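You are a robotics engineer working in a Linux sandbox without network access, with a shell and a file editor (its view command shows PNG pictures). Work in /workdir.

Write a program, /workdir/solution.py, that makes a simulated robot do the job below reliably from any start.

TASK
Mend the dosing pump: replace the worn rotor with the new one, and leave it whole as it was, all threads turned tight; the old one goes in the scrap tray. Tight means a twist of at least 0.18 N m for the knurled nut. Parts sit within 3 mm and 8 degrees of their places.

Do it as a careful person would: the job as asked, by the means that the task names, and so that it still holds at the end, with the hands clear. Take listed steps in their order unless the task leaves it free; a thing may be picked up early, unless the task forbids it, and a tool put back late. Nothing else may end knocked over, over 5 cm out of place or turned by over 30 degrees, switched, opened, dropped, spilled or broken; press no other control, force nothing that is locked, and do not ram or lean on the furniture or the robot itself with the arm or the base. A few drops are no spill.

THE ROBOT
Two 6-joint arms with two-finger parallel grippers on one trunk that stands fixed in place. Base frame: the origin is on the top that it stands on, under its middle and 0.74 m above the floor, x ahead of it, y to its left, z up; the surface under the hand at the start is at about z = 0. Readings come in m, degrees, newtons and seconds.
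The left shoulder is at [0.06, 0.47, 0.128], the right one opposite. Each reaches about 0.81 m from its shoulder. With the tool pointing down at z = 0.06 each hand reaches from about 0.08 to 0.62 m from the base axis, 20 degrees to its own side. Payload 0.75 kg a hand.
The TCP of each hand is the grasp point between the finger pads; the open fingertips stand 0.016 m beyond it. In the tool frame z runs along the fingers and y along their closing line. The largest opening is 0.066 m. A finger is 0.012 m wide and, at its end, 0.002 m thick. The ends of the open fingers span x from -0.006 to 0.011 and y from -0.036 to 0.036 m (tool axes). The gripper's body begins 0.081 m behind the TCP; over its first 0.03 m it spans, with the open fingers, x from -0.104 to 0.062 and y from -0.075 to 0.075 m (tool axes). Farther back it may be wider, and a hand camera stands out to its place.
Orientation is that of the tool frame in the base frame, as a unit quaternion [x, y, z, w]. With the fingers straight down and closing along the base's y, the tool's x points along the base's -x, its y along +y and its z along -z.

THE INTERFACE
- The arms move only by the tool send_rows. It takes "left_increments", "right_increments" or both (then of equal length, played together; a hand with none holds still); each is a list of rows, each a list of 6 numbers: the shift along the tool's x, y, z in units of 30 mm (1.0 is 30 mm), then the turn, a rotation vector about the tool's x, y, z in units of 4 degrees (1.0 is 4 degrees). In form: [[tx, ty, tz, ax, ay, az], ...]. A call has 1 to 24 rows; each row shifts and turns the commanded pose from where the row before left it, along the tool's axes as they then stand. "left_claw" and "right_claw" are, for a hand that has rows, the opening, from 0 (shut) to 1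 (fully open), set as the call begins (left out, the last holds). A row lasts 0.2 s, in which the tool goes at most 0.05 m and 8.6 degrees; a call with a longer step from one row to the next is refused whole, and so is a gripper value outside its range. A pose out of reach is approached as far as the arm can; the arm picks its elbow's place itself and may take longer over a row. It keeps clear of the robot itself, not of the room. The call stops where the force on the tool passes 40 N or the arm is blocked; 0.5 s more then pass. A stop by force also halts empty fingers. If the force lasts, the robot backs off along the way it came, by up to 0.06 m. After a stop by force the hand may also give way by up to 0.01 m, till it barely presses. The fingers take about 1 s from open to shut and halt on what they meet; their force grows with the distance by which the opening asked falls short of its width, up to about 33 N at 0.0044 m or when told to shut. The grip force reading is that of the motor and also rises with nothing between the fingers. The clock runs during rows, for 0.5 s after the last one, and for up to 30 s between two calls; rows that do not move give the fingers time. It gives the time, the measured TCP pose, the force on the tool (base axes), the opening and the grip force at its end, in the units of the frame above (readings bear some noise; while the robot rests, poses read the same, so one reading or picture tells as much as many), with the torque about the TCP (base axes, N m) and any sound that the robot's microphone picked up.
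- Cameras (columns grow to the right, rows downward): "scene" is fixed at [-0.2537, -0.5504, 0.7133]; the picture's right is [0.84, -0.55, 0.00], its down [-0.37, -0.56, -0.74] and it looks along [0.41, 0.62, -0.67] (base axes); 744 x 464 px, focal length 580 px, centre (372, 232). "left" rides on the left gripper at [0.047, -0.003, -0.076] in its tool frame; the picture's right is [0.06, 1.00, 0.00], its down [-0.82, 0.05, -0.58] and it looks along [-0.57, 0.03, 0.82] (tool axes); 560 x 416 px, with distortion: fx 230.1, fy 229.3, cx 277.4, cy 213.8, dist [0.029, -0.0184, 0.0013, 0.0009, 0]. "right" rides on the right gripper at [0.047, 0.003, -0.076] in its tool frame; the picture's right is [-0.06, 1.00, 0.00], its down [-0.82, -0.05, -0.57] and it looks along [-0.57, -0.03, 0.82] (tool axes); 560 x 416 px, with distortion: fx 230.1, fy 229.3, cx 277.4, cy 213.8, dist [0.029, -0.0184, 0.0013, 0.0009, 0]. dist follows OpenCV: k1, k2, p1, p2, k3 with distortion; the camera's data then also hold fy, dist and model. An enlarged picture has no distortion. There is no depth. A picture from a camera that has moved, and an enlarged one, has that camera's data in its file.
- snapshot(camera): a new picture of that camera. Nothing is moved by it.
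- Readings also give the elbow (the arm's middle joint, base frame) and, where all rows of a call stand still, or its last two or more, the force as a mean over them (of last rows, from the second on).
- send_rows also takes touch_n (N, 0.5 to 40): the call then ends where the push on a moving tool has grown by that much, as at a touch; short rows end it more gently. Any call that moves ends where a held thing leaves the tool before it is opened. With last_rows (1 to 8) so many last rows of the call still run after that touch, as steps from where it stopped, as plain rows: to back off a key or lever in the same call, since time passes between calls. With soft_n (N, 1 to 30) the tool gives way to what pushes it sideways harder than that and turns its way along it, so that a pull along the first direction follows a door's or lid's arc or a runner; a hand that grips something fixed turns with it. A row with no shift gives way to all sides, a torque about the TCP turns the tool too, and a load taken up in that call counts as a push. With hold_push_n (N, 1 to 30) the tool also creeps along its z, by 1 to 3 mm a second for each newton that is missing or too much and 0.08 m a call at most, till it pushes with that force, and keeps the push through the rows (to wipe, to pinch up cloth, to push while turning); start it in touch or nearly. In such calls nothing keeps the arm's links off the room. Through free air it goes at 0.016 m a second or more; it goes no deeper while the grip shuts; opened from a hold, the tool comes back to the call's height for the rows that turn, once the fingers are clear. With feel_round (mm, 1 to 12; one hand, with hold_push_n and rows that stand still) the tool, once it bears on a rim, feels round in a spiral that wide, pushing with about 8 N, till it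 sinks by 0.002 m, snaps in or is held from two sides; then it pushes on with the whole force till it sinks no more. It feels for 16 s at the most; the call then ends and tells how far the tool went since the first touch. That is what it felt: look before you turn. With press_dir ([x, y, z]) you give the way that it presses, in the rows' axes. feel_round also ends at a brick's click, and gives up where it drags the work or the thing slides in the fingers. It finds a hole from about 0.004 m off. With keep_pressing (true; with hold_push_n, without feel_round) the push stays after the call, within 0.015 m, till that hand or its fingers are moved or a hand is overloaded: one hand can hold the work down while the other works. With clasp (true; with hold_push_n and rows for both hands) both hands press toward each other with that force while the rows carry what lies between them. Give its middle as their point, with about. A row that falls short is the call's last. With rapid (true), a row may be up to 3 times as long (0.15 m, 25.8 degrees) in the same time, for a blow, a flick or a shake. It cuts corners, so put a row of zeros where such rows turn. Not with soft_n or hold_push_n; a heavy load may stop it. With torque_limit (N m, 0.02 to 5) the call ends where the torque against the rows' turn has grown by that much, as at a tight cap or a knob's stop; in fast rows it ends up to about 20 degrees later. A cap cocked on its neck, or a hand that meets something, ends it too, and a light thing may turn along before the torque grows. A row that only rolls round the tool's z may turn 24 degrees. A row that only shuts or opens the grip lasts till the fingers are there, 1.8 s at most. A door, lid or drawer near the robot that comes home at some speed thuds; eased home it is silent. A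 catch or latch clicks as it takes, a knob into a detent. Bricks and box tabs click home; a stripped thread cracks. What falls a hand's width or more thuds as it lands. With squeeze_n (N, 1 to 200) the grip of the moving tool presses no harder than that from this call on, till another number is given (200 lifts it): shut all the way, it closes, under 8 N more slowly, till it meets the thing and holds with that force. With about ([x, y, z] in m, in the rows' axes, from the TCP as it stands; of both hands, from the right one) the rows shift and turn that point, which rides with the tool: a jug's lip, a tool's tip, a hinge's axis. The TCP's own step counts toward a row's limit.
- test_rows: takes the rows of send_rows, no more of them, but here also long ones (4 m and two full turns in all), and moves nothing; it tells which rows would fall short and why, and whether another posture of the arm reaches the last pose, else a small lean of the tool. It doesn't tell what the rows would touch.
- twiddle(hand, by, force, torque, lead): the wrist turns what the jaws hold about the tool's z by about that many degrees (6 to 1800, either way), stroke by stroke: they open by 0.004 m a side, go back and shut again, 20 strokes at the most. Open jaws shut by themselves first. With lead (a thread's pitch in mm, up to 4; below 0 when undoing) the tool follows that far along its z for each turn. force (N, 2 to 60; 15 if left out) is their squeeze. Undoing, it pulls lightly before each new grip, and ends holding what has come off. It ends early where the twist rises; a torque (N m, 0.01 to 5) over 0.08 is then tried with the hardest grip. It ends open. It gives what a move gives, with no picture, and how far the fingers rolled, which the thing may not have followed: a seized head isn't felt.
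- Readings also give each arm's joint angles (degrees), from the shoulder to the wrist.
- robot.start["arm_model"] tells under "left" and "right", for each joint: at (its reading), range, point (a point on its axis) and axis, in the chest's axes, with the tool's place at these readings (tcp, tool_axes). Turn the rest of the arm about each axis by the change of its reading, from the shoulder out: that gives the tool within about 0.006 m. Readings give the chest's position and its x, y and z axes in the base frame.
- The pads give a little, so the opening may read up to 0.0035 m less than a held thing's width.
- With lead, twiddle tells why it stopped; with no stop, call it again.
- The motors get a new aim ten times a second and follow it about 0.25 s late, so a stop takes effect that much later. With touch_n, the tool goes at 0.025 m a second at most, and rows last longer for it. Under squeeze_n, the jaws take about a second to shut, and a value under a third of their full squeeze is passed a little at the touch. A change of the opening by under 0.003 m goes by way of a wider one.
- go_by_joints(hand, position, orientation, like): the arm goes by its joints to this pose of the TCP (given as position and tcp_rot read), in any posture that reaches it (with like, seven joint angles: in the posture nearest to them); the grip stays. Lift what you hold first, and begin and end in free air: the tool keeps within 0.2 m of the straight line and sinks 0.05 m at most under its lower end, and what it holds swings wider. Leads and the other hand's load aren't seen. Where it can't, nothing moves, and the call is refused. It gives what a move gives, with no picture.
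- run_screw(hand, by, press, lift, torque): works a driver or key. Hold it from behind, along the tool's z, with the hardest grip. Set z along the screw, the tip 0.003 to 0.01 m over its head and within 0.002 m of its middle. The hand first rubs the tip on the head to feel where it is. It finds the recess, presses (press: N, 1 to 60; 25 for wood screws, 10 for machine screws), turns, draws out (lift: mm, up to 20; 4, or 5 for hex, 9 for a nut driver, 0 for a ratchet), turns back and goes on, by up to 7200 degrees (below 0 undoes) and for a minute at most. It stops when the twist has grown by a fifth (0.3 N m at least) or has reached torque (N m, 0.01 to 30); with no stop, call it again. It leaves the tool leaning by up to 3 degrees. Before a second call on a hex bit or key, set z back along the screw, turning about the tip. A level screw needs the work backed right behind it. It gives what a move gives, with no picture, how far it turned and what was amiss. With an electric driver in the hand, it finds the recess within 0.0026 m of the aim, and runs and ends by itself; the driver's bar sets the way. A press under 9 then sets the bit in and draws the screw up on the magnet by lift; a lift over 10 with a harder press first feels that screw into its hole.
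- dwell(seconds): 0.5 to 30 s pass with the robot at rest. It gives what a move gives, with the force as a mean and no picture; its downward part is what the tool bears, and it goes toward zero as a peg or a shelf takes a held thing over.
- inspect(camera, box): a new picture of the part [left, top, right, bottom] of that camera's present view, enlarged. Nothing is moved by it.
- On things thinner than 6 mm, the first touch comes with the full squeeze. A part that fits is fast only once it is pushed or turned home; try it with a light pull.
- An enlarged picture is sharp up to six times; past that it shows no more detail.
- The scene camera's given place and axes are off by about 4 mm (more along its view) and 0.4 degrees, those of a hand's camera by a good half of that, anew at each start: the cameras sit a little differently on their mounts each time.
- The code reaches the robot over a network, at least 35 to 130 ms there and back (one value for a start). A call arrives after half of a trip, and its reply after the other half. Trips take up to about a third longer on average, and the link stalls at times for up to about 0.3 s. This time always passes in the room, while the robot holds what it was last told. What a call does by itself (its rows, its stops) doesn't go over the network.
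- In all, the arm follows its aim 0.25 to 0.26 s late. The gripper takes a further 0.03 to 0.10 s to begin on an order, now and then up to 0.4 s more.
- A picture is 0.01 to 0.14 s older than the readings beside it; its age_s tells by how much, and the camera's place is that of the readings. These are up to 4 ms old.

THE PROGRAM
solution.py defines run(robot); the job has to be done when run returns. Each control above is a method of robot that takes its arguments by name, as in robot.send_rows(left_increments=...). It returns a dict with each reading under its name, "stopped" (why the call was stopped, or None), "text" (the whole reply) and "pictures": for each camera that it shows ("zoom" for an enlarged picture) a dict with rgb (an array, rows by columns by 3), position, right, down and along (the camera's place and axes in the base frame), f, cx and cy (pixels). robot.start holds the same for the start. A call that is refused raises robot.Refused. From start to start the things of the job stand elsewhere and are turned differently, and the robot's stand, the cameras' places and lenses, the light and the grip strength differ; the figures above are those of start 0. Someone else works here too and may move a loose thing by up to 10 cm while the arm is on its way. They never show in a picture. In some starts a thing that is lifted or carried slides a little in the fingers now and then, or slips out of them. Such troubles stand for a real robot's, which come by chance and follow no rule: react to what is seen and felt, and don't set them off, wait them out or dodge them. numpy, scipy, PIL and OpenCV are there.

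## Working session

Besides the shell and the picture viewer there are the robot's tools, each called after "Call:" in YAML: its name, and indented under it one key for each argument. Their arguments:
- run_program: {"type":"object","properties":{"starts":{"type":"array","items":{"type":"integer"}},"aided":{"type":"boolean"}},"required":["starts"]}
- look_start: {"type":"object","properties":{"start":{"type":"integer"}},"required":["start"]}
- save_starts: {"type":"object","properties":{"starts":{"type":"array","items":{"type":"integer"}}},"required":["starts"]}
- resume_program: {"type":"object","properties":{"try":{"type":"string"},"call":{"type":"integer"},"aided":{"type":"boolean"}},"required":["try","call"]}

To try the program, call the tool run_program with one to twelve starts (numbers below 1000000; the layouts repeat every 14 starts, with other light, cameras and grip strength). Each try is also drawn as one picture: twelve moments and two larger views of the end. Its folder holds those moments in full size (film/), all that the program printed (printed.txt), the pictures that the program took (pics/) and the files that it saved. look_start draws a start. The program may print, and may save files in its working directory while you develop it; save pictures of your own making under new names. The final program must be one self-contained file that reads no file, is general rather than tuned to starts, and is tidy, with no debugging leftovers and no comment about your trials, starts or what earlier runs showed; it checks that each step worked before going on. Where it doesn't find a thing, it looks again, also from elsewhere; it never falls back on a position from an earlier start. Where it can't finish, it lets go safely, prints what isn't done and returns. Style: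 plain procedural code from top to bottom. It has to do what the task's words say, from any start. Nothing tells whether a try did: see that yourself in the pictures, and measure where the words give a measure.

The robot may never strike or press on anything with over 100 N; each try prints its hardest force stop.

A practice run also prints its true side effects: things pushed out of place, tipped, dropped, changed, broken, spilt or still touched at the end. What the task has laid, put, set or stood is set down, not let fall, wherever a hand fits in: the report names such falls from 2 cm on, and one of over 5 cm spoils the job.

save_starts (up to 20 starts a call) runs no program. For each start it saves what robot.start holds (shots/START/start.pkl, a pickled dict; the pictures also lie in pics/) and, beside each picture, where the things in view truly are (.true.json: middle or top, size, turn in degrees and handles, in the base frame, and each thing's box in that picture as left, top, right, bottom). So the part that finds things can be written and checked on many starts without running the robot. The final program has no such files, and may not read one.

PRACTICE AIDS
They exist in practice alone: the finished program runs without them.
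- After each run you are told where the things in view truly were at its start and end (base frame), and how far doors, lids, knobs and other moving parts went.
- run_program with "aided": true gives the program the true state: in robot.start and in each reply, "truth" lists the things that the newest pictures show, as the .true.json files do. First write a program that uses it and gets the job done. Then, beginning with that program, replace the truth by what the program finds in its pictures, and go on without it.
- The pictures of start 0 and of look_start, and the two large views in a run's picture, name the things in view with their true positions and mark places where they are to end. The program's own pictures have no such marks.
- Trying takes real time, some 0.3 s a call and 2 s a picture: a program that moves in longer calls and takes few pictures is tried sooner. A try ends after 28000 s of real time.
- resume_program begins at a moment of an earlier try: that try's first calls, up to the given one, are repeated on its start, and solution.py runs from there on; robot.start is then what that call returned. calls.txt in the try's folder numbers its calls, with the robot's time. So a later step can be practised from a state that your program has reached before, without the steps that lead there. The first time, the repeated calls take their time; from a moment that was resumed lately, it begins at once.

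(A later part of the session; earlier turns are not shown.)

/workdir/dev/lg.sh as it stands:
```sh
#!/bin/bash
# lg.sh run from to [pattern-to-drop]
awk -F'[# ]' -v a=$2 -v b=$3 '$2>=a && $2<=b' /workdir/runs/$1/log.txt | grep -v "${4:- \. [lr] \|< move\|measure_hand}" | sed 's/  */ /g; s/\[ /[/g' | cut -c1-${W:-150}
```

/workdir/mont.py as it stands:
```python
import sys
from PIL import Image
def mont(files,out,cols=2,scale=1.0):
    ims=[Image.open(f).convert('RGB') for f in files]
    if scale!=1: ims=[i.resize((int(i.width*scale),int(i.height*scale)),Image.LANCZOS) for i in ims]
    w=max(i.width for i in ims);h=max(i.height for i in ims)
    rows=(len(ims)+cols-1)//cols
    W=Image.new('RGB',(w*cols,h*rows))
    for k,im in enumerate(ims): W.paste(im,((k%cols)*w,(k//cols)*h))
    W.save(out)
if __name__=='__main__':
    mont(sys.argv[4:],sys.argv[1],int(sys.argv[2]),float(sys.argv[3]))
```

Call:
run_program:
  starts: [2,5,8,11,12,4,14,15,20,17,24,23]
  aided: true

```text
start 2: the program ran to its end; ended at 1218 s after 541 calls; force stops 0; side effects: none; picture: runs/026_start2/film.png
truly, at the start (base frame, m): dosing pump middle [0.155, 0.002, 0.05], turned -87.0 degrees; new rotor middle [0.13, 0.276, 0.02], turned -150.0 degrees; pump cover middle [0.155, 0.002, 0.094], turned -87.0 degrees; knurled nut middle [0.153, 0.048, 0.104], turned -87.0 degrees; knurled nut middle [0.158, -0.044, 0.104], turned -87.0 degrees; worn rotor middle [0.155, 0.002, 0.082], turned -87.0 degrees; scrap tray top [0.163, -0.217, 0.004], turned -108.0 degrees; dosing pump leaflet middle [0.394, -0.037, 0.133], turned -91.0 degrees; scrap tray middle [0.163, -0.217, 0.015], turned -108.0 degrees; spares tray middle [0.109, 0.272, 0.007], turned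 -99.0 degrees
truly, at the end (base frame, m): dosing pump middle [0.155, 0.003, 0.05], turned -87.0 degrees; new rotor middle [0.155, 0.003, 0.082], turned -87.0 degrees; pump cover middle [0.155, 0.002, 0.094], turned -86.0 degrees; knurled nut middle [0.152, 0.049, 0.104], turned -135.0 degrees; knurled nut middle [0.157, -0.043, 0.104], turned -130.0 degrees; worn rotor middle [0.16, -0.212, 0.02], turned -107.0 degrees; scrap tray top [0.163, -0.217, 0.004], turned -108.0 degrees; spares tray middle [0.109, 0.272, 0.007], turned -99.0 degrees; scrap tray middle [0.163, -0.217, 0.015], turned -108.0 degrees
#0 0s STEP 0 survey  real 2
#40 105s STEP 1 set_aside nut real 534
#123 337s STEP 2 set_aside nut real 1060
#203 566s STEP 3 set_aside cover real 1546
#233 623s STEP 4 scrap worn rotor real 1646
#264 678s STEP 5 mount new rotor real 1729
#300 737s STEP 6 mount cover real 1840
#335 796s STEP 7 fasten nut real 1958
#443 1007s STEP 8 fasten nut real 2361
#538 1206s STEP 9 finish  real 2654
#541 1218s END pics 156 real 2659

start 5: the program ran to its end; ended at 1143 s after 505 calls; force stops 0; side effects: none; picture: runs/026_start5/film.png
truly, at the start (base frame, m): dosing pump middle [0.153, 0.001, 0.05], turned -72.0 degrees; new rotor middle [0.147, 0.226, 0.02], turned -155.0 degrees; pump cover middle [0.153, 0.001, 0.094], turned -72.0 degrees; knurled nut middle [0.139, 0.045, 0.104], turned -72.0 degrees; knurled nut middle [0.168, -0.043, 0.104], turned -72.0 degrees; worn rotor middle [0.153, 0.001, 0.082], turned -72.0 degrees; scrap tray top [0.127, -0.257, 0.004], turned -79.0 degrees; dosing pump leaflet middle [0.39, -0.09, 0.133], turned -78.0 degrees; scrap tray middle [0.127, -0.257, 0.015], turned -79.0 degrees; spares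 tray middle [0.081, 0.257, 0.007], turned -93.0 degrees
truly, at the end (base frame, m): dosing pump middle [0.154, -0.001, 0.05], turned -73.0 degrees; new rotor middle [0.154, -0.001, 0.082], turned 107.0 degrees; pump cover middle [0.155, 0.001, 0.094], turned -73.0 degrees; knurled nut middle [0.141, 0.043, 0.104], turned -119.0 degrees; knurled nut middle [0.168, -0.044, 0.104], turned -160.0 degrees; worn rotor middle [0.125, -0.263, 0.02], turned -169.0 degrees; scrap tray top [0.127, -0.257, 0.004], turned -79.0 degrees; spares tray middle [0.081, 0.257, 0.007], turned -93.0 degrees
#0 0s STEP 0 survey  real 3
#19 9s STEP 1 set_aside nut real 236
#105 266s STEP 2 set_aside nut real 799
#188 483s STEP 3 set_aside cover real 1284
#214 542s STEP 4 scrap worn rotor real 1403
#248 603s STEP 5 mount new rotor real 1517
#283 664s STEP 6 mount cover real 1647
#313 720s STEP 7 fasten nut real 1764
#405 926s STEP 8 fasten nut real 2156
#501 1128s STEP 9 finish  real 2525
#505 1143s END pics 143 real 2535

start 8: the program ran to its end; ended at 1152 s after 531 calls; force stops 0; side effects: none; picture: runs/026_start8/film.png
truly, at the start (base frame, m): dosing pump middle [0.163, -0.018, 0.05], turned -114.0 degrees; new rotor middle [0.174, 0.333, 0.02], turned 113.0 degrees; pump cover middle [0.163, -0.018, 0.094], turned -114.0 degrees; knurled nut middle [0.182, 0.024, 0.104], turned -114.0 degrees; knurled nut middle [0.144, -0.06, 0.104], turned -114.0 degrees; worn rotor middle [0.163, -0.018, 0.082], turned -114.0 degrees; scrap tray top [0.076, -0.226, 0.004], turned -82.0 degrees; dosing pump leaflet middle [0.411, 0.052, 0.133], turned -94.0 degrees; spares tray middle [0.144, 0.253, 0.007], turned -69.0 degrees; scrap tray middle [0.076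, -0.226, 0.015], turned -82.0 degrees
truly, at the end (base frame, m): dosing pump middle [0.165, -0.019, 0.05], turned -116.0 degrees; new rotor middle [0.164, -0.019, 0.082], turned 64.0 degrees; pump cover middle [0.166, -0.02, 0.094], turned -116.0 degrees; knurled nut middle [0.185, 0.022, 0.104], turned -140.0 degrees; knurled nut middle [0.145, -0.061, 0.104], turned 179.0 degrees; worn rotor middle [0.078, -0.225, 0.02], turned -172.0 degrees; scrap tray top [0.076, -0.226, 0.004], turned -82.0 degrees; spares tray middle [0.144, 0.253, 0.007], turned -69.0 degrees; scrap tray middle [0.076, -0.226, 0.015], turned -82.0 degrees
#0 0s STEP 0 survey  real 1
#16 8s STEP 1 set_aside nut real 207
#103 266s STEP 2 set_aside nut real 767
#189 484s STEP 3 set_aside cover real 1233
#222 547s STEP 4 scrap worn rotor real 1345
#246 592s STEP 5 mount new rotor real 1433
#284 652s STEP 6 mount cover real 1560
#321 717s STEP 7 fasten nut real 1686
#431 934s STEP 8 fasten nut real 2105
#528 1141s STEP 9 finish  real 2505
#531 1152s END pics 140 real 2512

start 11: the program ran to its end; ended at 1085 s after 436 calls; force stops 0; side effects: none; picture: runs/026_start11/film.png
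truly, at the start (base frame, m): dosing pump middle [0.153, 0.019, 0.05], turned -60.0 degrees; new rotor middle [0.191, 0.245, 0.02], turned -132.0 degrees; pump cover middle [0.153, 0.019, 0.094], turned -60.0 degrees; knurled nut middle [0.13, 0.059, 0.104], turned -60.0 degrees; knurled nut middle [0.176, -0.021, 0.104], turned -60.0 degrees; worn rotor middle [0.153, 0.019, 0.082], turned -60.0 degrees; scrap tray top [0.142, -0.216, 0.004], turned -115.0 degrees; dosing pump leaflet middle [0.392, -0.063, 0.133], turned -93.0 degrees; scrap tray middle [0.142, -0.216, 0.015], turned -115.0 degrees; spares tray middle [0.119, 0.278, 0.007], turned -91.0 degrees
truly, at the end (base frame, m): dosing pump middle [0.153, 0.019, 0.05], turned -60.0 degrees; new rotor middle [0.154, 0.019, 0.082], turned -60.0 degrees; pump cover middle [0.154, 0.019, 0.094], turned -60.0 degrees; knurled nut middle [0.25, 0.12, 0.016], turned -71.0 degrees; knurled nut middle [0.254, -0.057, 0.011], turned 153.0 degrees; worn rotor middle [0.145, -0.217, 0.02], turned -115.0 degrees; scrap tray top [0.142, -0.216, 0.004], turned -115.0 degrees; spares tray middle [0.119, 0.278, 0.007], turned -91.0 degrees; scrap tray middle [0.142, -0.216, 0.015], turned -115.0 degrees
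#0 0s STEP 0 survey  real 3
#17 8s STEP 1 set_aside nut real 223
#99 262s STEP 2 set_aside nut real 782
#191 482s STEP 3 set_aside cover real 1273
#220 546s STEP 4 scrap worn rotor real 1403
#252 602s STEP 5 mount new rotor real 1507
#291 664s STEP 6 mount cover real 1637
#325 725s STEP 7 fasten nut real 1752
#332 746s TROUBLE the nut is not where it was @ fasten mount bring take see_resting
#346 803s TROUBLE the nut is not where it was @ fasten mount bring take see_resting
#363 866s TROUBLE the nut is not where it was @ fasten mount bring take see_resting
#402 993s TROUBLE the nut is not where it was @ fasten mount bring take see_resting
#422 1066s TROUBLE the nut is not where it was @ fasten mount bring take see_resting
#423 1066s STEP 8 get_clear  real 2493
#424 1069s TROUBLE a pose is out of the reach of the left hand @ get_clear move
#426 1071s TROUBLE a pose is out of the reach of the left hand @ get_clear move
#428 1072s TROUBLE a pose is out of the reach of the left hand @ get_clear move
#430 1074s TROUBLE a pose is out of the reach of the left hand @ get_clear move
#432 1076s TROUBLE a pose is out of the reach of the left hand @ get_clear move
#433 1076s STEP 9 park  real 2503
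Stopped because the nut is not where it was. Not done: fit and tighten the first nut; fit and tighten the second nut; get clear and check the scrap tray
#436 1085s END pics 138 real 2510

start 12: the program ran to its end; ended at 415 s after 152 calls; force stops 0; side effects: none; picture: runs/026_start12/film.png
truly, at the start (base frame, m): dosing pump middle [0.12, 0.039, 0.05], turned 91.0 degrees; new rotor middle [0.122, -0.251, 0.02], turned 137.0 degrees; pump cover middle [0.12, 0.039, 0.094], turned 91.0 degrees; knurled nut middle [0.12, -0.007, 0.104], turned 91.0 degrees; knurled nut middle [0.119, 0.085, 0.104], turned 91.0 degrees; worn rotor middle [0.12, 0.039, 0.082], turned 91.0 degrees; scrap tray top [0.12, 0.231, 0.004], turned 90.0 degrees; scrap tray middle [0.12, 0.231, 0.015], turned 90.0 degrees; spares tray middle [0.129, -0.247, 0.007], turned 71.0 degrees
truly, at the end (base frame, m): dosing pump middle [0.12, 0.039, 0.05], turned 91.0 degrees; new rotor middle [0.122, -0.251, 0.02], turned 137.0 degrees; pump cover middle [0.12, 0.039, 0.094], turned 91.0 degrees; knurled nut middle [0.12, -0.007, 0.104], turned 91.0 degrees; knurled nut middle [0.119, 0.085, 0.11], turned 65.0 degrees; worn rotor middle [0.12, 0.039, 0.082], turned 91.0 degrees; scrap tray top [0.12, 0.231, 0.004], turned 90.0 degrees; spares tray middle [0.129, -0.247, 0.007], turned 71.0 degrees
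#0 0s STEP 0 survey  real 1
#85 229s STEP 1 set_aside nut real 883
#142 401s TROUBLE a pose is out of the reach of the right hand @ set_aside bring take travel
#144 404s TROUBLE a pose is out of the reach of the right hand @ set_aside bring take travel
#146 407s TROUBLE a pose is out of the reach of the right hand @ set_aside bring take travel
#148 410s TROUBLE a pose is out of the reach of the right hand @ set_aside bring take travel
#150 414s TROUBLE a pose is out of the reach of the right hand @ set_aside bring take travel
#151 414s STEP 2 get_clear  real 1242
#151 414s STEP 3 park  real 1242
Stopped because a pose is out of the reach of the right hand. Not done: take the first nut off; take the second nut off; take the cover off; put the worn rotor in the scrap tray; fit the new rotor; fit the cover; fit and tighten the first nut; fit and tighten the second nut; get clear and check the scrap tray
#152 415s END pics 76 real 1243

start 4: the program ran to its end; ended at 1148 s after 526 calls; force stops 0; side effects: none; picture: runs/026_start4/film.png
truly, at the start (base frame, m): dosing pump middle [0.165, -0.005, 0.05], turned -91.0 degrees; new rotor middle [0.183, 0.172, 0.02], turned 94.0 degrees; pump cover middle [0.165, -0.005, 0.094], turned -91.0 degrees; knurled nut middle [0.166, 0.041, 0.104], turned -91.0 degrees; knurled nut middle [0.165, -0.051, 0.104], turned -91.0 degrees; worn rotor middle [0.165, -0.005, 0.082], turned -91.0 degrees; scrap tray top [0.154, -0.222, 0.004], turned -89.0 degrees; dosing pump leaflet middle [0.408, -0.062, 0.133], turned -96.0 degrees; scrap tray middle [0.154, -0.222, 0.015], turned -89.0 degrees; spares tray middle [0.156, 0.247, 0.007], turned -96.0 degrees
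truly, at the end (base frame, m): dosing pump middle [0.166, -0.007, 0.05], turned -92.0 degrees; new rotor middle [0.166, -0.007, 0.082], turned 88.0 degrees; pump cover middle [0.165, -0.006, 0.094], turned -92.0 degrees; knurled nut middle [0.167, 0.039, 0.104], turned -137.0 degrees; knurled nut middle [0.164, -0.053, 0.104], turned -138.0 degrees; worn rotor middle [0.154, -0.223, 0.02], turned -179.0 degrees; spares tray middle [0.156, 0.247, 0.007], turned -96.0 degrees; scrap tray middle [0.154, -0.222, 0.015], turned -89.0 degrees
#0 0s STEP 0 survey  real 3
#19 8s STEP 1 set_aside nut real 235
#93 261s STEP 2 set_aside nut real 792
#186 493s STEP 3 set_aside cover real 1305
#216 549s STEP 4 scrap worn rotor real 1406
#248 607s STEP 5 mount new rotor real 1514
#292 672s STEP 6 mount cover real 1644
#329 727s STEP 7 fasten nut real 1751
#424 929s STEP 8 fasten nut real 2123
#522 1134s STEP 9 finish  real 2509
#526 1148s END pics 143 real 2519

start 14: the program ran to its end; ended at 1139 s after 506 calls; force stops 0; side effects: none; picture: runs/026_start14/film.png
truly, at the start (base frame, m): dosing pump middle [0.133, 0.001, 0.05], turned -91.0 degrees; new rotor middle [0.183, 0.191, 0.02], turned -15.0 degrees; pump cover middle [0.133, 0.001, 0.094], turned -91.0 degrees; knurled nut middle [0.134, 0.047, 0.104], turned -91.0 degrees; knurled nut middle [0.133, -0.045, 0.104], turned -91.0 degrees; worn rotor middle [0.133, 0.001, 0.082], turned -91.0 degrees; scrap tray top [0.11, -0.239, 0.004], turned -113.0 degrees; dosing pump leaflet middle [0.373, -0.095, 0.133], turned -93.0 degrees; scrap tray middle [0.11, -0.239, 0.015], turned -113.0 degrees; spares tray middle [0.123, 0.287, 0.007], turned -98.0 degrees
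truly, at the end (base frame, m): dosing pump middle [0.133, 0.0, 0.05], turned -91.0 degrees; new rotor middle [0.133, -0.001, 0.082], turned -91.0 degrees; pump cover middle [0.134, 0.001, 0.094], turned -90.0 degrees; knurled nut middle [0.134, 0.046, 0.104], turned -137.0 degrees; knurled nut middle [0.133, -0.046, 0.104], turned -137.0 degrees; worn rotor middle [0.106, -0.238, 0.02], turned -112.0 degrees; scrap tray top [0.11, -0.239, 0.004], turned -113.0 degrees; spares tray middle [0.123, 0.287, 0.007], turned -98.0 degrees; scrap tray middle [0.11, -0.239, 0.015], turned -113.0 degrees; dosing pump leaflet middle [0.373, -0.095, 0.133], turned -93.0 degrees
#0 0s STEP 0 survey  real 1
#19 8s STEP 1 set_aside nut real 232
#105 270s STEP 2 set_aside nut real 807
#189 498s STEP 3 set_aside cover real 1322
#217 552s STEP 4 scrap worn rotor real 1415
#245 604s STEP 5 mount new rotor real 1508
#284 665s STEP 6 mount cover real 1634
#319 722s STEP 7 fasten nut real 1746
#409 922s STEP 8 fasten nut real 2127
#502 1127s STEP 9 finish  real 2507
#506 1139s END pics 143 real 2515

start 15: the program ran to its end; ended at 1193 s after 568 calls; force stops 0; side effects: none; picture: runs/026_start15/film.png
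truly, at the start (base frame, m): dosing pump middle [0.16, 0.123, 0.05], turned -86.0 degrees; new rotor middle [0.063, 0.103, 0.016], turned -84.0 degrees; pump cover middle [0.16, 0.123, 0.094], turned -86.0 degrees; knurled nut middle [0.157, 0.169, 0.104], turned -86.0 degrees; knurled nut middle [0.164, 0.077, 0.104], turned -86.0 degrees; worn rotor middle [0.16, 0.123, 0.082], turned -86.0 degrees; scrap tray top [0.147, -0.176, 0.004], turned -104.0 degrees; spares tray middle [0.25, 0.378, 0.007], turned -67.0 degrees; scrap tray middle [0.147, -0.176, 0.015], turned -104.0 degrees
truly, at the end (base frame, m): dosing pump middle [0.159, 0.125, 0.05], turned -88.0 degrees; new rotor middle [0.159, 0.125, 0.082], turned -88.0 degrees; pump cover middle [0.158, 0.125, 0.094], turned -88.0 degrees; knurled nut middle [0.158, 0.171, 0.104], turned 40.0 degrees; knurled nut middle [0.161, 0.079, 0.104], turned -98.0 degrees; worn rotor middle [0.144, -0.188, 0.02], turned -106.0 degrees; scrap tray top [0.147, -0.176, 0.004], turned -104.0 degrees; spares tray middle [0.25, 0.378, 0.007], turned -67.0 degrees
#0 0s STEP 0 survey  real 2
#28 81s STEP 1 set_aside nut real 423
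#117 281s STEP 2 set_aside nut real 846
#191 470s STEP 3 set_aside cover real 1258
#221 524s STEP 4 scrap worn rotor real 1350
#286 660s STEP 5 mount new rotor real 1621
#330 729s STEP 6 mount cover real 1751
#364 784s STEP 7 fasten nut real 1861
#459 974s STEP 8 fasten nut real 2222
#565 1182s STEP 9 finish  real 2593
#568 1193s END pics 153 real 2598

start 20: the program ran to its end; ended at 1178 s after 552 calls; force stops 0; side effects: none; picture: runs/026_start20/film.png
truly, at the start (base frame, m): dosing pump middle [0.118, -0.117, 0.05], turned -92.0 degrees; new rotor middle [0.139, 0.131, 0.02], turned 121.0 degrees; pump cover middle [0.118, -0.117, 0.094], turned -92.0 degrees; knurled nut middle [0.12, -0.071, 0.104], turned -92.0 degrees; knurled nut middle [0.117, -0.163, 0.104], turned -92.0 degrees; worn rotor middle [0.118, -0.117, 0.082], turned -92.0 degrees; scrap tray top [0.243, -0.354, 0.004], turned -118.0 degrees; scrap tray middle [0.243, -0.354, 0.015], turned -118.0 degrees
truly, at the end (base frame, m): dosing pump middle [0.117, -0.118, 0.05], turned -94.0 degrees; new rotor middle [0.117, -0.118, 0.082], turned 87.0 degrees; pump cover middle [0.118, -0.119, 0.094], turned -94.0 degrees; knurled nut middle [0.12, -0.072, 0.104], turned -167.0 degrees; knurled nut middle [0.114, -0.164, 0.104], turned -136.0 degrees; worn rotor middle [0.242, -0.352, 0.02], turned -117.0 degrees; scrap tray top [0.243, -0.354, 0.004], turned -118.0 degrees; scrap tray middle [0.243, -0.354, 0.015], turned -118.0 degrees
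#0 0s STEP 0 survey  real 3
#16 6s STEP 1 set_aside nut real 204
#101 267s STEP 2 set_aside nut real 808
#188 458s STEP 3 set_aside cover real 1157
#211 506s STEP 4 scrap worn rotor real 1261
#241 557s STEP 5 mount new rotor real 1351
#315 704s STEP 6 mount cover real 1616
#347 762s STEP 7 fasten nut real 1730
#451 967s STEP 8 fasten nut real 2100
#549 1166s STEP 9 finish  real 2474
#552 1178s END pics 148 real 2484

start 17: the program ran to its end; ended at 1273 s after 587 calls; force stops 0; side effects: none; picture: runs/026_start17/film.png
truly, at the start (base frame, m): dosing pump middle [0.162, 0.021, 0.05], turned 76.0 degrees; new rotor middle [0.141, -0.222, 0.02], turned 77.0 degrees; pump cover middle [0.162, 0.021, 0.094], turned 76.0 degrees; knurled nut middle [0.151, -0.023, 0.104], turned 76.0 degrees; knurled nut middle [0.174, 0.066, 0.104], turned 76.0 degrees; worn rotor middle [0.162, 0.021, 0.082], turned 76.0 degrees; scrap tray top [0.081, 0.266, 0.004], turned 100.0 degrees; scrap tray middle [0.081, 0.266, 0.015], turned 100.0 degrees; spares tray middle [0.088, -0.266, 0.007], turned 104.0 degrees
truly, at the end (base frame, m): dosing pump middle [0.162, 0.022, 0.05], turned 75.0 degrees; new rotor middle [0.162, 0.022, 0.082], turned 75.0 degrees; pump cover middle [0.162, 0.021, 0.094], turned 75.0 degrees; knurled nut middle [0.15, -0.023, 0.104], turned 62.0 degrees; knurled nut middle [0.174, 0.066, 0.104], turned 22.0 degrees; worn rotor middle [0.087, 0.263, 0.02], turned 10.0 degrees; scrap tray top [0.081, 0.266, 0.004], turned 100.0 degrees; scrap tray middle [0.081, 0.266, 0.015], turned 100.0 degrees
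#0 0s STEP 0 survey  real 0
#26 59s STEP 1 set_aside nut real 322
#112 291s STEP 2 set_aside nut real 836
#201 510s STEP 3 set_aside cover real 1333
#232 570s STEP 4 scrap worn rotor real 1438
#262 627s STEP 5 mount new rotor real 1539
#301 694s STEP 6 mount cover real 1670
#332 745s STEP 7 fasten nut real 1774
#434 959s STEP 8 fasten nut real 2177
#443 983s TROUBLE the nut is not where it was @ fasten mount bring take see_resting
#582 1252s STEP 9 finish  real 2657
#587 1272s END pics 160 real 2670

start 24: the program ran to its end; ended at 702 s after 327 calls; force stops 5, the hardest at 50 N; side effects: doser nut0 is still touched; picture: runs/026_start24/film.png
truly, at the start (base frame, m): dosing pump middle [0.157, 0.036, 0.05], turned 79.0 degrees; new rotor middle [0.038, -0.274, 0.02], turned 145.0 degrees; pump cover middle [0.157, 0.036, 0.094], turned 79.0 degrees; knurled nut middle [0.148, -0.009, 0.104], turned 79.0 degrees; knurled nut middle [0.166, 0.081, 0.104], turned 79.0 degrees; worn rotor middle [0.157, 0.036, 0.082], turned 79.0 degrees; scrap tray top [0.064, 0.274, 0.004], turned 97.0 degrees; scrap tray middle [0.064, 0.274, 0.015], turned 97.0 degrees; spares tray middle [0.103, -0.258, 0.007], turned 111.0 degrees
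truly, at the end (base frame, m): dosing pump middle [0.157, 0.036, 0.05], turned 78.0 degrees; new rotor middle [0.032, -0.277, 0.02], turned 141.0 degrees; pump cover middle [0.157, 0.036, 0.094], turned 78.0 degrees; knurled nut middle [0.1, -0.313, 0.055], turned 12.0 degrees; knurled nut middle [0.159, 0.2, 0.016], turned 114.0 degrees; worn rotor middle [0.157, 0.036, 0.082], turned 78.0 degrees; scrap tray top [0.064, 0.274, 0.004], turned 97.0 degrees; spares tray middle [0.101, -0.263, 0.007], turned 111.0 degrees; scrap tray middle [0.064, 0.274, 0.015], turned 97.0 degrees; dosing pump leaflet middle [-0.179, 0.01, 0.133], turned 90.0 degrees
#0 0s STEP 0 survey  real 1
#27 60s STEP 1 set_aside nut real 309
#111 293s STEP 2 set_aside nut real 841
#211 524s TROUBLE the nut met something as it was set down @ set_aside put_down
#218 538s STOP right ['stopped in row 2 (right hand): the force on the tool passed its limit at 40 N (the readings are from after the']
#220 540s STOP right ['stopped in row 2 (right hand): the force on the tool passed its limit at 41 N (the readings are from after the']
#226 548s TROUBLE the nut met something as it was set down @ set_aside put_down
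#241 571s TROUBLE the nut met something as it was set down @ set_aside put_down
#242 571s TRUTH MOVED spares tray [0.103, -0.26, 0.007] 110.0 -> [0.102, -0.265, 0.007] 111.0
#254 593s TROUBLE the nut met something as it was set down @ set_aside put_down
#264 606s TROUBLE a pose is out of the reach of the right hand @ set_aside put_down move
#265 606s STEP 3 get_clear  real 1491
#266 610s STEP 4 park  real 1494
#274 621s TROUBLE a pose is out of the reach of the right hand @ park put_down move
#287 643s TROUBLE the nut met something as it was set down @ park put_down
#295 655s STOP right ['stopped in row 2 (right hand): the force on the tool passed its limit at 46 N (the readings are from after the']
#296 656s STOP right ['stopped in row 1 (right hand): the force on the tool passed its limit at 50 N (the readings are from after the']
#297 657s STOP right ['stopped in row 1 (right hand): the force on the tool passed its limit at 46 N (the readings are from after the']
#303 666s TROUBLE the nut met something as it was set down @ park put_down
#313 679s TROUBLE a pose is out of the reach of the right hand @ park put_down move
#326 702s TROUBLE the nut met something as it was set down @ park put_down
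Stopped because a pose is out of the reach of the right hand. Not done: take the second nut off; take the cover off; put the worn rotor in the scrap tray; fit the new rotor; fit the cover; fit and tighten the first nut; fit and tighten the second nut; get clear and check the scrap tray
#327 702s END pics 97 real 1701

start 23: the program ran to its end; ended at 1159 s after 537 calls; force stops 0; side effects: none; picture: runs/026_start23/film.png
truly, at the start (base frame, m): dosing pump middle [0.134, 0.008, 0.05], turned -97.0 degrees; new rotor middle [0.067, 0.208, 0.02], turned 94.0 degrees; pump cover middle [0.134, 0.008, 0.094], turned -97.0 degrees; knurled nut middle [0.139, 0.054, 0.104], turned -97.0 degrees; knurled nut middle [0.128, -0.038, 0.104], turned -97.0 degrees; worn rotor middle [0.134, 0.008, 0.082], turned -97.0 degrees; scrap tray top [0.176, -0.238, 0.004], turned -90.0 degrees; dosing pump leaflet middle [0.395, 0.041, 0.133], turned -87.0 degrees; scrap tray middle [0.176, -0.238, 0.015], turned -90.0 degrees; spares tray middle [0.095, 0.279, 0.007], turned -68.0 degrees
truly, at the end (base frame, m): dosing pump middle [0.134, 0.006, 0.05], turned -97.0 degrees; new rotor middle [0.134, 0.006, 0.082], turned 82.0 degrees; pump cover middle [0.133, 0.007, 0.094], turned 83.0 degrees; knurled nut middle [0.14, 0.052, 0.104], turned -146.0 degrees; knurled nut middle [0.128, -0.039, 0.104], turned -178.0 degrees; worn rotor middle [0.171, -0.236, 0.02], turned -89.0 degrees; scrap tray top [0.176, -0.238, 0.004], turned -90.0 degrees; scrap tray middle [0.176, -0.238, 0.015], turned -90.0 degrees; spares tray middle [0.095, 0.278, 0.007], turned -68.0 degrees
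#0 0s STEP 0 survey  real 0
#16 9s STEP 1 set_aside nut real 165
#104 268s STEP 2 set_aside nut real 764
#201 514s STEP 3 set_aside cover real 1320
#229 573s STEP 4 scrap worn rotor real 1423
#262 629s STEP 5 mount new rotor real 1521
#297 687s STEP 6 mount cover real 1660
#333 743s STEP 7 fasten nut real 1760
#430 937s STEP 8 fasten nut real 2132
#534 1148s STEP 9 finish  real 2534
#537 1159s END pics 140 real 2540
```

```bash
cd /workdir; W=190 dev/lg.sh 026_start24 194 227 "measure_hand\|has_tint" | sed 's/q \[[^]]*\]//' | head -70
```

```text
#194 496s see pump 0.56/0.67 [196.6 84.7 -0.0 y79.8 t0.1] moved [-0.2 -0.2 -0. ] [0. -0. -0.] off[39.7 48.6 -0. ] 2
#194 496s < settle miss [-1. -0. -1.3 -0.1 -0. 0. ]
#195 501s . r 5 {'squeeze_n': 14, 'right_claw': 0.0} pos [147.9 -9.5 122.3]  F [1.1 7.8 0.2] Mz -0.01 o 24.6 
#196 503s . r 9 pos [148. -12.7 148.1]  F [0.5 0.5 -7.2] Mz -0.05 o 24.6 
#196 503s < move [188.7 37.6 148.6 y80.1 t0.2] for [188.5 40.0 150.3 y80.0 t0.1] part [188.5 37.2 120.3 y79.9 t0.2]
#197 505s . r 5 {'squeeze_n': 200, 'right_claw': 0.0} pos [147.8 -12.5 149.2]  F [0.2 5.5 0.1] Mz -0.01 o 24.2 
#198 505s see nut 0.65/0.97 [188.7 38.0 122.1 y67.8 t2.0] moved [0.5 -0.3 0.6] [-0. -2. -13.1] off[40.6 49.4 0.8] -13
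#198 505s < check_grasp grasp [0.9 -0.1 -0.3 0.1 -2.1 0.2]
#198 505s < bring (right [158.6 -81.0 0.0 y20.0 t0.0])
#198 505s > put_down right [158.6 -81.0 0.0 y20.0 t0.0]
#198 505s > travel right [159.4 -80.6 55.7 y20.2 t2.1]
#199 510s . r 12 pos [124.9 -132.3 81.2]  F [3.5 12.2 -1.6] Mz -0.04 o 24.2 
#199 510s < move [161.8 -78.2 91.8 y19.9 t1.9] for [159.4 -80.6 85.0 y20.2 t2.1] part [161.1 -78.0 64.1 y19.7 t1.1]
#200 511s . r 4 pos [125.4 -133.2 49.3]  F [1. 2.7 5.1] Mz 0.06 o 24.2 
#200 511s < move [162.0 -80.3 58.3 y20.2 t1.8] for [159.4 -80.6 55.7 y20.2 t2.1] part [161.3 -80.5 30.7 y20.0 t0.4]
#202 511s see nut 0.64/0.96 [161.4 -80.4 30.3 y37.5 t0.5] moved [0.1 0. -0.3] [0.1 0. 16.5] off[36.4 52.5 10.1] -14
#202 511s < check_grasp grasp [0.7 -0.1 0. -0. -2. 0.2]
#203 514s . r 3 pos [121.5 -132.3 30.7]  F [0. -2. 3.7] Mz 0.04 o 24.2 
#203 514s < move [157.6 -79.9 38.6 y20.2 t2.1] for [159.2 -80.6 40.0 y20.2 t2.0] part [157.0 -80.3 10.6 y19.9 t0.1]
#204 515s . r 1 pos [121.6 -133.8 32.5]  F [0.6 6.4 -6.4] Mz -0.05 o 24.2 
#204 515s < move [157.7 -81.3 40.6 y20.6 t2.1] for [159.2 -80.6 40.0 y20.2 t2.0] part [157.0 -81.8 12.6 y20.4 t0.2]
#205 516s . r 1 pos [123.4 -132.8 30.1]  F [-1.8 -9.5 -0.8] Mz -0.02 o 24.2 
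#205 516s < move [159.6 -80.5 38.0 y20.3 t2.0] for [159.2 -80.6 40.0 y20.2 t2.0] part [159.0 -81.0 10.0 y20.1 t0.1]
#205 516s < settle miss [-0.4 -0.1 2. 0.1 -0. -0.1]
#206 517s . r 18 {'touch_n': 8} pos [123.5 -132.1 29.7]  F [-0.9 1.5 -0.6] Mz -0.01 o 24.2 ["stopped in row 2 (right hand): the force on the tool changed 
#206 517s < move [159.7 -79.9 37.5 y20.2 t2.0] for [159.2 -80.6 20.0 y20.2 t2.0] part [159.1 -80.3 9.5 y20.0 t0.1]
#207 518s . r 18 {'touch_n': 8} pos [123.4 -132.3 29.7]  F [-0.2 -3.7 -0.5] Mz -0.04 o 24.2 ["stopped in row 3 (right hand): the force on the tool changed
#207 518s < move [159.7 -80.1 37.5 y20.3 t2.1] for [159.2 -80.6 20.0 y20.2 t2.0] part [159.0 -80.5 9.5 y20.1 t0.1]
#208 520s . r 18 {'touch_n': 8} pos [123.5 -132.2 29.7]  F [0.1 2. -0.6] Mz -0.03 o 24.2 ["stopped in row 2 (right hand): the force on the tool changed by
#208 520s < move [159.7 -80.0 37.5 y20.2 t2.0] for [159.2 -80.6 20.0 y20.2 t2.0] part [159.1 -80.4 9.5 y20.0 t0.1]
#209 521s . r 18 {'touch_n': 8} pos [122.6 -136. 29.7]  F [-0.2 -6. -0.1] Mz -0.05 o 24.2 ["stopped in row 2 (right hand): the force on the tool changed b
#209 521s < move [158.7 -83.8 37.5 y20.3 t2.9] for [159.2 -80.6 20.0 y20.2 t2.0] part [157.9 -84.8 9.5 y20.1 t1.3]
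#210 522s . r 18 {'touch_n': 8} pos [122.2 -136.7 28.4]  F [-1.2 -5.1 -2.4] Mz -0.03 o 24.2 ["stopped in row 3 (right hand): the force on the tool changed
#210 522s < move [158.2 -84.5 36.0 y20.3 t3.2] for [159.2 -80.6 20.0 y20.2 t2.0] part [157.4 -85.7 8.1 y20.1 t1.6]
#211 524s . r 6 pos [121.5 -138.8 55.4]  F [0.2 0. -8.6] Mz -0.02 o 24.2 
#211 524s < move [157.7 -85.5 64.5 y20.4 t3.6] for [158.2 -84.5 66.0 y20.3 t3.2] part [156.8 -86.8 36.5 y20.2 t2.0]
#211 524s TROUBLE the nut met something as it was set down @ set_aside put_down
#212 524s TRUTH [('dosing pump', [0.157, 0.036, 0.05], 78.0, 0), ('new rotor', [0.038, -0.276, 0.02], 145.0, 0), ('pump cover', [0.157, 0.036, 0.094], 78.0, 0), ('knurled nut', [0.121, -0.13
#212 524s > get_clear
#213 528s . r 16 pos [120.8 -141.7 141.7]  F [-0.1 -0.4 -7.5] Mz 0.02 o 24.2 
#213 528s < move [157.5 -85.7 154.2 y20.3 t3.6] for [157.7 -85.5 154.5 y20.4 t3.6] part [156.6 -87.0 126.2 y20.1 t2.0]
#213 528s > bring nut ([126.6 -197.0 4.0 y79.8 t0.0] [106.6 -217.0 4.0 y79.8 t0.0] [136.6 -227.0 4.0 y79.8 t0.0] [76.6 -217.0 4.0 y79.8 t0.0])
#213 528s > take nut None
#213 528s < bring (right [126.6 -197.0 4.0 y79.8 t0.0])
#213 528s > put_down right [126.6 -197.0 4.0 y79.8 t0.0]
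#213 528s > travel right [126.6 -196.2 60.0 y80.0 t2.0]
#214 533s . r 11 pos [96.2 -250.1 45.7]  F [1.7 9.7 -2. ] Mz -0.05 o 24.2 
#214 533s < move [126.7 -193.5 66.2 y79.7 t1.2] for [126.6 -196.2 60.0 y80.0 t2.0] part [126.9 -193.9 38.2 y79.4 t0.9]
#215 534s . r 1 pos [95.8 -251.7 39.5]  F [0.5 2.7 6.2] Mz 0.00 o 24.2 
#215 534s < move [126.4 -195.2 59.5 y80.9 t1.6] for [126.6 -196.2 60.0 y80.0 t2.0] part [126.4 -195.8 31.5 y80.7 t0.4]
#216 534s see pump 0.10/0.31 [196.9 83.7 -1.6 y79.8 t0.1] moved [-1. -0.6 -1.6] [0. 0.1 -0. ] off[39.9 47.8 -1.6] 2
#217 534s see nut 0.70/0.96 [126.3 -195.5 29.6 y92.4 t0.3] moved [0.3 0.1 -1.9] [0.1 0.2 10.8] off[30.3 56.5 21.4] -14
#217 534s < check_grasp grasp [0.3 -0. 2. -0.1 -1.8 0.2]
#218 538s . r 2 pos [96.9 -247. 34.1]  F [1.5 3.2 -4.3] Mz -0.03 o 24.2 ['stopped in row 2 (right hand): the force on the tool passed its limit at 40 N (
#218 538s STOP right ['stopped in row 2 (right hand): the force on the tool passed its limit at 40 N (the readings are from after the']
#218 538s < move [127.6 -190.7 53.8 y79.9 t0.3] for [126.6 -196.6 45.9 y80.0 t1.8] part [127.7 -190.2 23.8 y79.7 t1.6]
#219 539s . r 2 pos [96.8 -247.8 33.9]  F [-0.4 -3.4 31.7] Mz 0.05 o 24.2 
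#219 539s < move [127.5 -191.5 53.5 y80.2 t0.5] for [126.6 -196.6 45.9 y80.0 t1.8] part [127.6 -191.2 23.6 y80.0 t1.4]
#220 540s . r 2 pos [96.7 -247.5 34. ]  F [-0.4 0.6 1.3] Mz -0.03 o 24.2 ['stopped in row 2 (right hand): the force on the tool passed its limit at 41 N 
#220 540s STOP right ['stopped in row 2 (right hand): the force on the tool passed its limit at 41 N (the readings are from after the']
#220 540s < move [127.4 -191.2 53.6 y80.2 t0.5] for [126.6 -196.6 45.9 y80.0 t1.8] part [127.5 -190.8 23.7 y80.0 t1.4]
#220 540s < settle miss [-5.2 0.2 -7.8 0.1 -1.4 -0.2]
#221 541s . r 24 {'touch_n': 8} pos [96.5 -248.4 34.2]  F [-1.1 -3.2 -1.5] Mz -0.04 o 24.2 ["stopped in row 2 (right hand): the force on the tool changed
#221 541s < move [127.1 -192.1 53.8 y80.2 t0.8] for [126.6 -196.6 25.9 y80.0 t1.8] part [127.2 -191.9 23.8 y80.0 t1.0]
#222 542s . r 24 {'touch_n': 8} pos [96.5 -250.3 34. ]  F [-0.1 -3.6 -2.6] Mz -0.01 o 24.2 ["stopped in row 2 (right hand): the force on the tool change
#222 542s < move [127.1 -194.0 53.5 y80.5 t1.6] for [126.6 -196.6 25.9 y80.0 t1.8] part [127.1 -194.2 23.5 y80.3 t0.2]
#223 544s . r 24 {'touch_n': 8} pos [96. -251.9 34.2]  F [-0.5 -3.1 -1. ] Mz -0.04 o 24.2 ["stopped in row 2 (right hand): the force on the tool changed by
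#223 544s < move [126.5 -195.6 53.5 y80.5 t2.4] for [126.6 -196.6 25.9 y80.0 t1.8] part [126.4 -196.2 23.6 y80.3 t0.6]
#224 545s . r 24 {'touch_n': 8} pos [96.2 -252.8 33.9]  F [0.8 1.6 4.7] Mz -0.10 o 24.2 ["stopped in row 3 (right hand): the force on the tool changed by 
#224 545s < move [126.7 -196.5 53.2 y80.4 t2.7] for [126.6 -196.6 25.9 y80.0 t1.8] part [126.6 -197.3 23.2 y80.2 t0.9]
```

```bash
cd /workdir; W=170 dev/lg.sh 026_start24 0 36 | head -60; grep -h "see foot" runs/026_*/log.txt | cut -c1-100
```

```text
#0 0s STEP 0 survey real 1
#4 11s see foot 0.63/1.00 [-0.5 4.7 -0.0 y0.0 t0.0] moved [-0.5 4.7 -0. ] [0. -0. 0.] 
#4 11s > find leaflet
#6 11s see leaflet 0.84/0.86 [-181.9 12.7 -2.1 y90.3 t0.5] moved [-5.3 -2.1 -2.1] [-0.2 -0.5 0.5] 
#6 11s < has_tint True
#6 11s < find True [-181.9 12.7 0.0 y90.3 t0.0]
#6 11s > find pump
#8 11s see pump 0.07/1.00 [320.4 384.0 -0.1 y108.2 t0.1] moved [-0.7 10.5 -0.1] [0.1 0. -4.4] off[163.5 348. -0.1] 29
#9 11s see pump 0.03/0.99 [263.0 460.4 -0.3 y149.1 t0.0] moved [14.6 -2.7 -0.3] [0. -0. 3.2] off[106. 424.4 -0.3] 70
#10 11s see pump 0.11/1.00 [347.7 237.0 0.2 y90.7 t0.2] moved [-3.4 -2.4 0.2] [-0.2 -0. -1. ] off[190.6 201. 0.2] 12
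#11 11s see pump 0.14/1.00 [338.7 269.9 0.4 y89.1 t0.0] moved [3.7 6.7 0.4] [-0. -0. 1.6] off[181.7 233.9 0.4] 10
#11 11s > travel left [110.0 90.0 300.0 y-0.0 t0.0]
#15 38s see pump 0.08/0.96 [120.9 292.3 -1.3 y-83.1 t1.3] moved [12.5 13.5 -1.3] [0.1 2. -178.9] off[-35. 256.4 -1.3] -162
#16 38s see pump 0.10/1.00 [151.2 72.9 -2.2 y122.0 t1.6] moved [1. -0.9 -2.2] [0.1 -1.6 1.2] off[-5. 35.7 -2.2] 43
#17 38s see pump 0.12/1.00 [168.7 81.0 0.5 y-151.1 t1.2] moved [4.5 -16.2 0.5] [-1.6 -1. 175.5] off[11.3 44. 0.5] 130
#18 38s see pump 0.62/1.00 [196.7 84.0 -2.7 y79.8 t7.3] moved [9.7 -7.7 -2.7] [-2.7 -6.8 5. ] off[36.1 42.8 -3.1] 1
#18 38s < has_tint True
#18 38s > travel left [279.9 470.0 300.0 y-0.0 t0.0]
#21 60s see pump 0.22/1.00 [163.0 56.2 0.2 y-101.3 t0.1] moved [-33.3 28.2 0.2] [0. 0.1 178.8] off[6. 20.3 0.2] 180
#21 60s < find True [196.7 84.0 0.0 y79.8 t0.0]
#21 60s > find spares tray
#23 60s see spares tray 0.81/0.88 [103.1 -259.1 -2.4 y21.0 t0.8] moved [4.5 -2.3 -2.4] [-0.8 0.2 -2.1] 
#23 60s < has_tint True
#23 60s < find True [103.1 -259.1 0.0 y21.0 t0.0]
#23 60s > find scrap tray
#25 60s see scrap tray 0.74/0.96 [64.2 272.2 -0.1 y7.5 t0.3] moved [6. -2.6 -0.1] [0.2 -0.2 7.5] off[0.2 -1.9 -0.6] 0
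#25 60s < has_tint True
#25 60s < find True [64.2 272.2 0.0 y7.5 t0.0]
#25 60s > find new rotor
#27 60s see new rotor 0.67/1.00 [38.4 -274.0 1.7 y144.4 t0.2] moved [1.3 -1.6 -0.3] [-0.2 -0. 2.9] off[0.4 -0.1 -2.6] -1
#27 60s < has_tint True
#27 60s < find True [38.4 -274.0 4.0 y144.4 t0.0]
#27 60s STEP 1 set_aside nut real 309
#27 60s > unscrew nut
#27 60s > go_to_nut nut -1
#27 60s > calibrate left
#28 76s > travel left [186.7 84.0 215.0 y-0.0 t0.0]
#31 81s see fingers 0.94/0.85 [185.4 84.3 215.4 y0.4 t0.4] moved [1.8 2.1 -0.4] [0. 0. -0.1] 
#31 81s < measure_mount True [45. -4.6 -75.9]
#32 81s see pump 0.66/0.90 [185.3 74.9 -7.3 y78.5 t7.2] moved [-19.2 14.3 -5. ] [3.1 -1.8 4.6] off[25.5 33.3 -7.7] -0
#32 81s see pump 0.58/0.91 [185.3 74.9 -7.3 y-101.5 t7.2] moved [-0. 0. 0.] [0. -0. -0.] off[25.5 33.3 -7.7] 179
#33 100s > travel left [204.8 129.3 156.0 y153.0 t0.0]
#3 8s  see foot 0.69/1.00 [-4.1 -2.8 0.0 y0.0 t0.0] moved [-4.1 -2.8  0. ] [-0. -0.  0.] 
#3 10s  see foot 0.60/1.00 [5.6 14.0 -0.0 y-0.0 t0.0] moved [ 5.6 14.  -0. ] [-0. -0. -0.] 
#3 8s  see foot 0.81/1.00 [-5.9 -1.0 -0.0 y-0.0 t0.0] moved [-5.9 -1.  -0. ] [-0.  0. -0.] 
#3 6s  see foot 0.61/1.00 [-2.7 -2.9 0.0 y0.0 t0.0] moved [-2.7 -2.9  0. ] [-0. -0.  0.] 
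#3 9s  see foot 0.77/1.00 [5.6 -1.0 -0.0 y0.0 t0.0] moved [ 5.6 -1.  -0. ] [-0. -0.  0.] 
#3 8s  see foot 0.71/1.00 [2.3 6.6 0.0 y0.0 t0.0] moved [2.3 6.6 0. ] [ 0. -0.  0.] 
#3 6s  see foot 0.57/1.00 [1.2 0.2 -0.0 y0.0 t0.0] moved [ 1.2  0.2 -0. ] [ 0. -0.  0.] 
#3 9s  see foot 0.64/1.00 [4.0 -1.1 -0.0 y-0.0 t0.0] moved [ 4.  -1.1 -0. ] [ 0. -0. -0.] 
#4 11s  see foot 0.63/1.00 [-0.5 4.7 -0.0 y0.0 t0.0] moved [-0.5  4.7 -0. ] [ 0. -0.  0.] 
#3 8s  see foot 0.56/1.00 [3.7 24.5 0.0 y-0.0 t0.0] moved [ 3.7 24.5  0. ] [-0.  0. -0.] 
#3 9s  see foot 0.76/1.00 [3.4 15.1 0.0 y0.0 t0.0] moved [ 3.4 15.1  0. ] [-0. -0.  0.] 
#3 8s  see foot 0.71/1.00 [0.7 -5.9 -0.0 y0.0 t0.0] moved [ 0.7 -5.9 -0. ] [-0.  0.  0.] 
```

```bash
cd /workdir/runs/026_start24; ls pics | head -20 | tr '\n' ' '; python3 ../../mont.py /workdir/m.png 3 0.6 $(ls pics/*.png | grep -v "/000" | sort -t/ -k2 -n | sed -n '4p') o/0018_*.jpg o/0021_*.jpg; cd ../026_start12; W=170 ../../dev/lg.sh 026_start12 0 86 | grep -v "see pump 0.[012]\|see leaflet 0.[0-3]" | head -60
```

```text
000_left.json 000_left.png 000_right.json 000_right.png 000_scene.json 000_scene.png 005_zoom.json 005_zoom.png 006_zoom.json 006_zoom.png 007_zoom.json 007_zoom.png 009_zoom.json 009_zoom.png 010_zoom.json 010_zoom.png 012_zoom.json 012_zoom.png 013_zoom.json 013_zoom.png #0 0s STEP 0 survey real 1
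#3 10s see foot 0.60/1.00 [5.6 14.0 -0.0 y-0.0 t0.0] moved [5.6 14. -0. ] [-0. -0. -0.] 
#3 10s > find leaflet
#8 10s > travel left [110.0 90.0 300.0 y-0.0 t0.0]
#21 28s > travel right [110.0 -90.0 300.0 y-0.0 t0.0]
#21 28s > travel left [252.6 699.8 300.0 y50.0 t0.0]
#28 59s see leaflet 0.57/0.47 [250.9 -248.4 30.2 y4.3 t7.6] moved [-50.6 -12.9 30.2] [4.4 -6.2 -12. ] off[398.5 -340.8 28.5] -85
#36 59s < find False None
#36 59s > find pump
#41 59s > travel left [110.0 90.0 300.0 y-0.0 t0.0]
#41 59s > travel right [279.8 -470.0 300.0 y-0.0 t0.0]
#48 106s see pump 0.35/1.00 [136.7 40.8 -1.4 y-92.1 t4.0] moved [-4.1 -15.9 -1.4] [1.5 5.5 163.6] off[13.2 2.4 -1.6] 177
#56 106s see pump 0.63/1.00 [117.1 34.8 -5.1 y90.4 t0.6] moved [-6.3 2.9 -5.1] [-0.3 -0.5 2.9] off[-3.2 -4.6 -5.1] -1
#56 106s < has_tint True
#56 106s < find True [117.1 34.8 0.0 y90.4 t0.0]
#56 106s > find spares tray
#58 106s see spares tray 0.76/0.94 [125.0 -249.6 -6.9 y70.5 t1.1] moved [-8. 2.3 -6.9] [-0.4 -1. 1.2] off[-4.1 -2.7 -7.4] -0
#58 106s < has_tint True
#58 106s < find True [125.0 -249.6 0.0 y70.5 t0.0]
#58 106s > find scrap tray
#60 106s see scrap tray 0.78/1.00 [118.4 225.2 -3.9 y-0.7 t0.7] moved [12.4 -1.8 -3.9] [0.5 -0.4 -0.7] off[-1.7 -5.9 -4.4] -1
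#60 106s < has_tint True
#60 106s < find True [118.4 225.2 0.0 y-0.7 t0.0]
#60 106s > find new rotor
#62 106s see new rotor 0.24/1.00 [107.8 -248.2 2.4 y80.5 t0.0] moved [-3.1 12.3 0.4] [-0. -0. -7.9] off[-14.2 2.8 -2. ] -56
#63 106s see new rotor 0.17/1.00 [110.2 -230.2 2.2 y54.8 t0.0] moved [-10.2 4.9 0.2] [0. 0. 1.8] off[-11.8 20.8 -2.1] -82
#63 106s > calibrate left
#64 158s > travel left [110.0 34.8 215.0 y-0.0 t0.0]
#66 160s see fingers 0.99/0.87 [109.4 32.2 213.7 y-0.4 t0.3] moved [-0.6 -1.1 1.2] [0. 0. -0.1] 
#66 160s < measure_mount True [47.5 -1.7 -77.4]
#67 160s see pump 0.62/0.84 [130.4 41.6 4.1 y90.5 t2.1] moved [1.7 -7.4 2.9] [2.8 4.4 6.2] off[8.6 1.9 4.1] -0
#67 160s see pump 0.54/0.84 [130.4 41.6 4.1 y-89.5 t2.1] moved [0. -0. 0.] [-0. -0. -0.] off[8.6 1.9 4.1] 180
#67 160s > travel left [110.0 90.0 300.0 y-0.0 t0.0]
#71 182s see new rotor 0.24/1.00 [109.7 -247.5 2.1 y95.8 t0.0] moved [9.3 2.9 0.1] [-0. 0. -10.3] off[-12.3 3.5 -2.3] -41
#73 182s see new rotor 0.24/1.00 [107.8 -248.2 2.4 y80.5 t0.0] moved [-3.1 12.3 0.4] [-0. -0. -8.] off[-14.2 2.8 -2. ] -57
#74 182s see new rotor 0.15/1.00 [119.4 -231.9 2.0 y38.7 t0.0] moved [-6. -3.5 -0. ] [-0. -0. -14.4] off[-2.6 19.1 -2.4] 82
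#74 182s > calibrate right
#75 192s > travel right [110.0 -15.2 215.0 y-0.0 t0.0]
#75 192s > travel left [252.6 699.8 300.0 y50.0 t0.0]
#81 208s see fingers 1.00/0.86 [108.7 -12.8 212.2 y0.1 t0.7] moved [0.6 1. 1. ] [-0. -0. -0.] 
#81 208s < measure_mount True [45.9 1.8 -76.5]
#82 208s see pump 0.68/0.84 [104.5 42.6 3.5 y91.9 t3.5] moved [0.2 18.4 4.4] [8.1 4. 7.2] off[-12.6 2.4 3.4] 1
#82 208s see pump 0.62/0.87 [104.6 42.6 3.5 y-88.1 t3.5] moved [0. 0. 0.] [0. -0. -0.] off[-12.6 2.4 3.4] -179
#82 208s > travel right [110.0 -90.0 300.0 y-0.0 t0.0]
#85 229s see new rotor 0.66/1.00 [119.0 -257.7 2.0 y135.8 t0.1] moved [-3.9 -2.1 -0. ] [-0. -0.1 12. ] off[-2.9 -6.8 -2.4] -1
#85 229s < has_tint True
#85 229s < find True [119.0 -257.7 4.0 y135.8 t0.0]
#85 229s STEP 1 set_aside nut real 883
#85 229s > unscrew nut
#85 229s > go_to_nut nut -1
#85 229s > calibrate left
#86 235s > travel left [116.7 80.8 156.0 y138.3 t0.0]
#86 235s > travel right [279.8 -470.0 300.0 y-0.0 t0.0]
```

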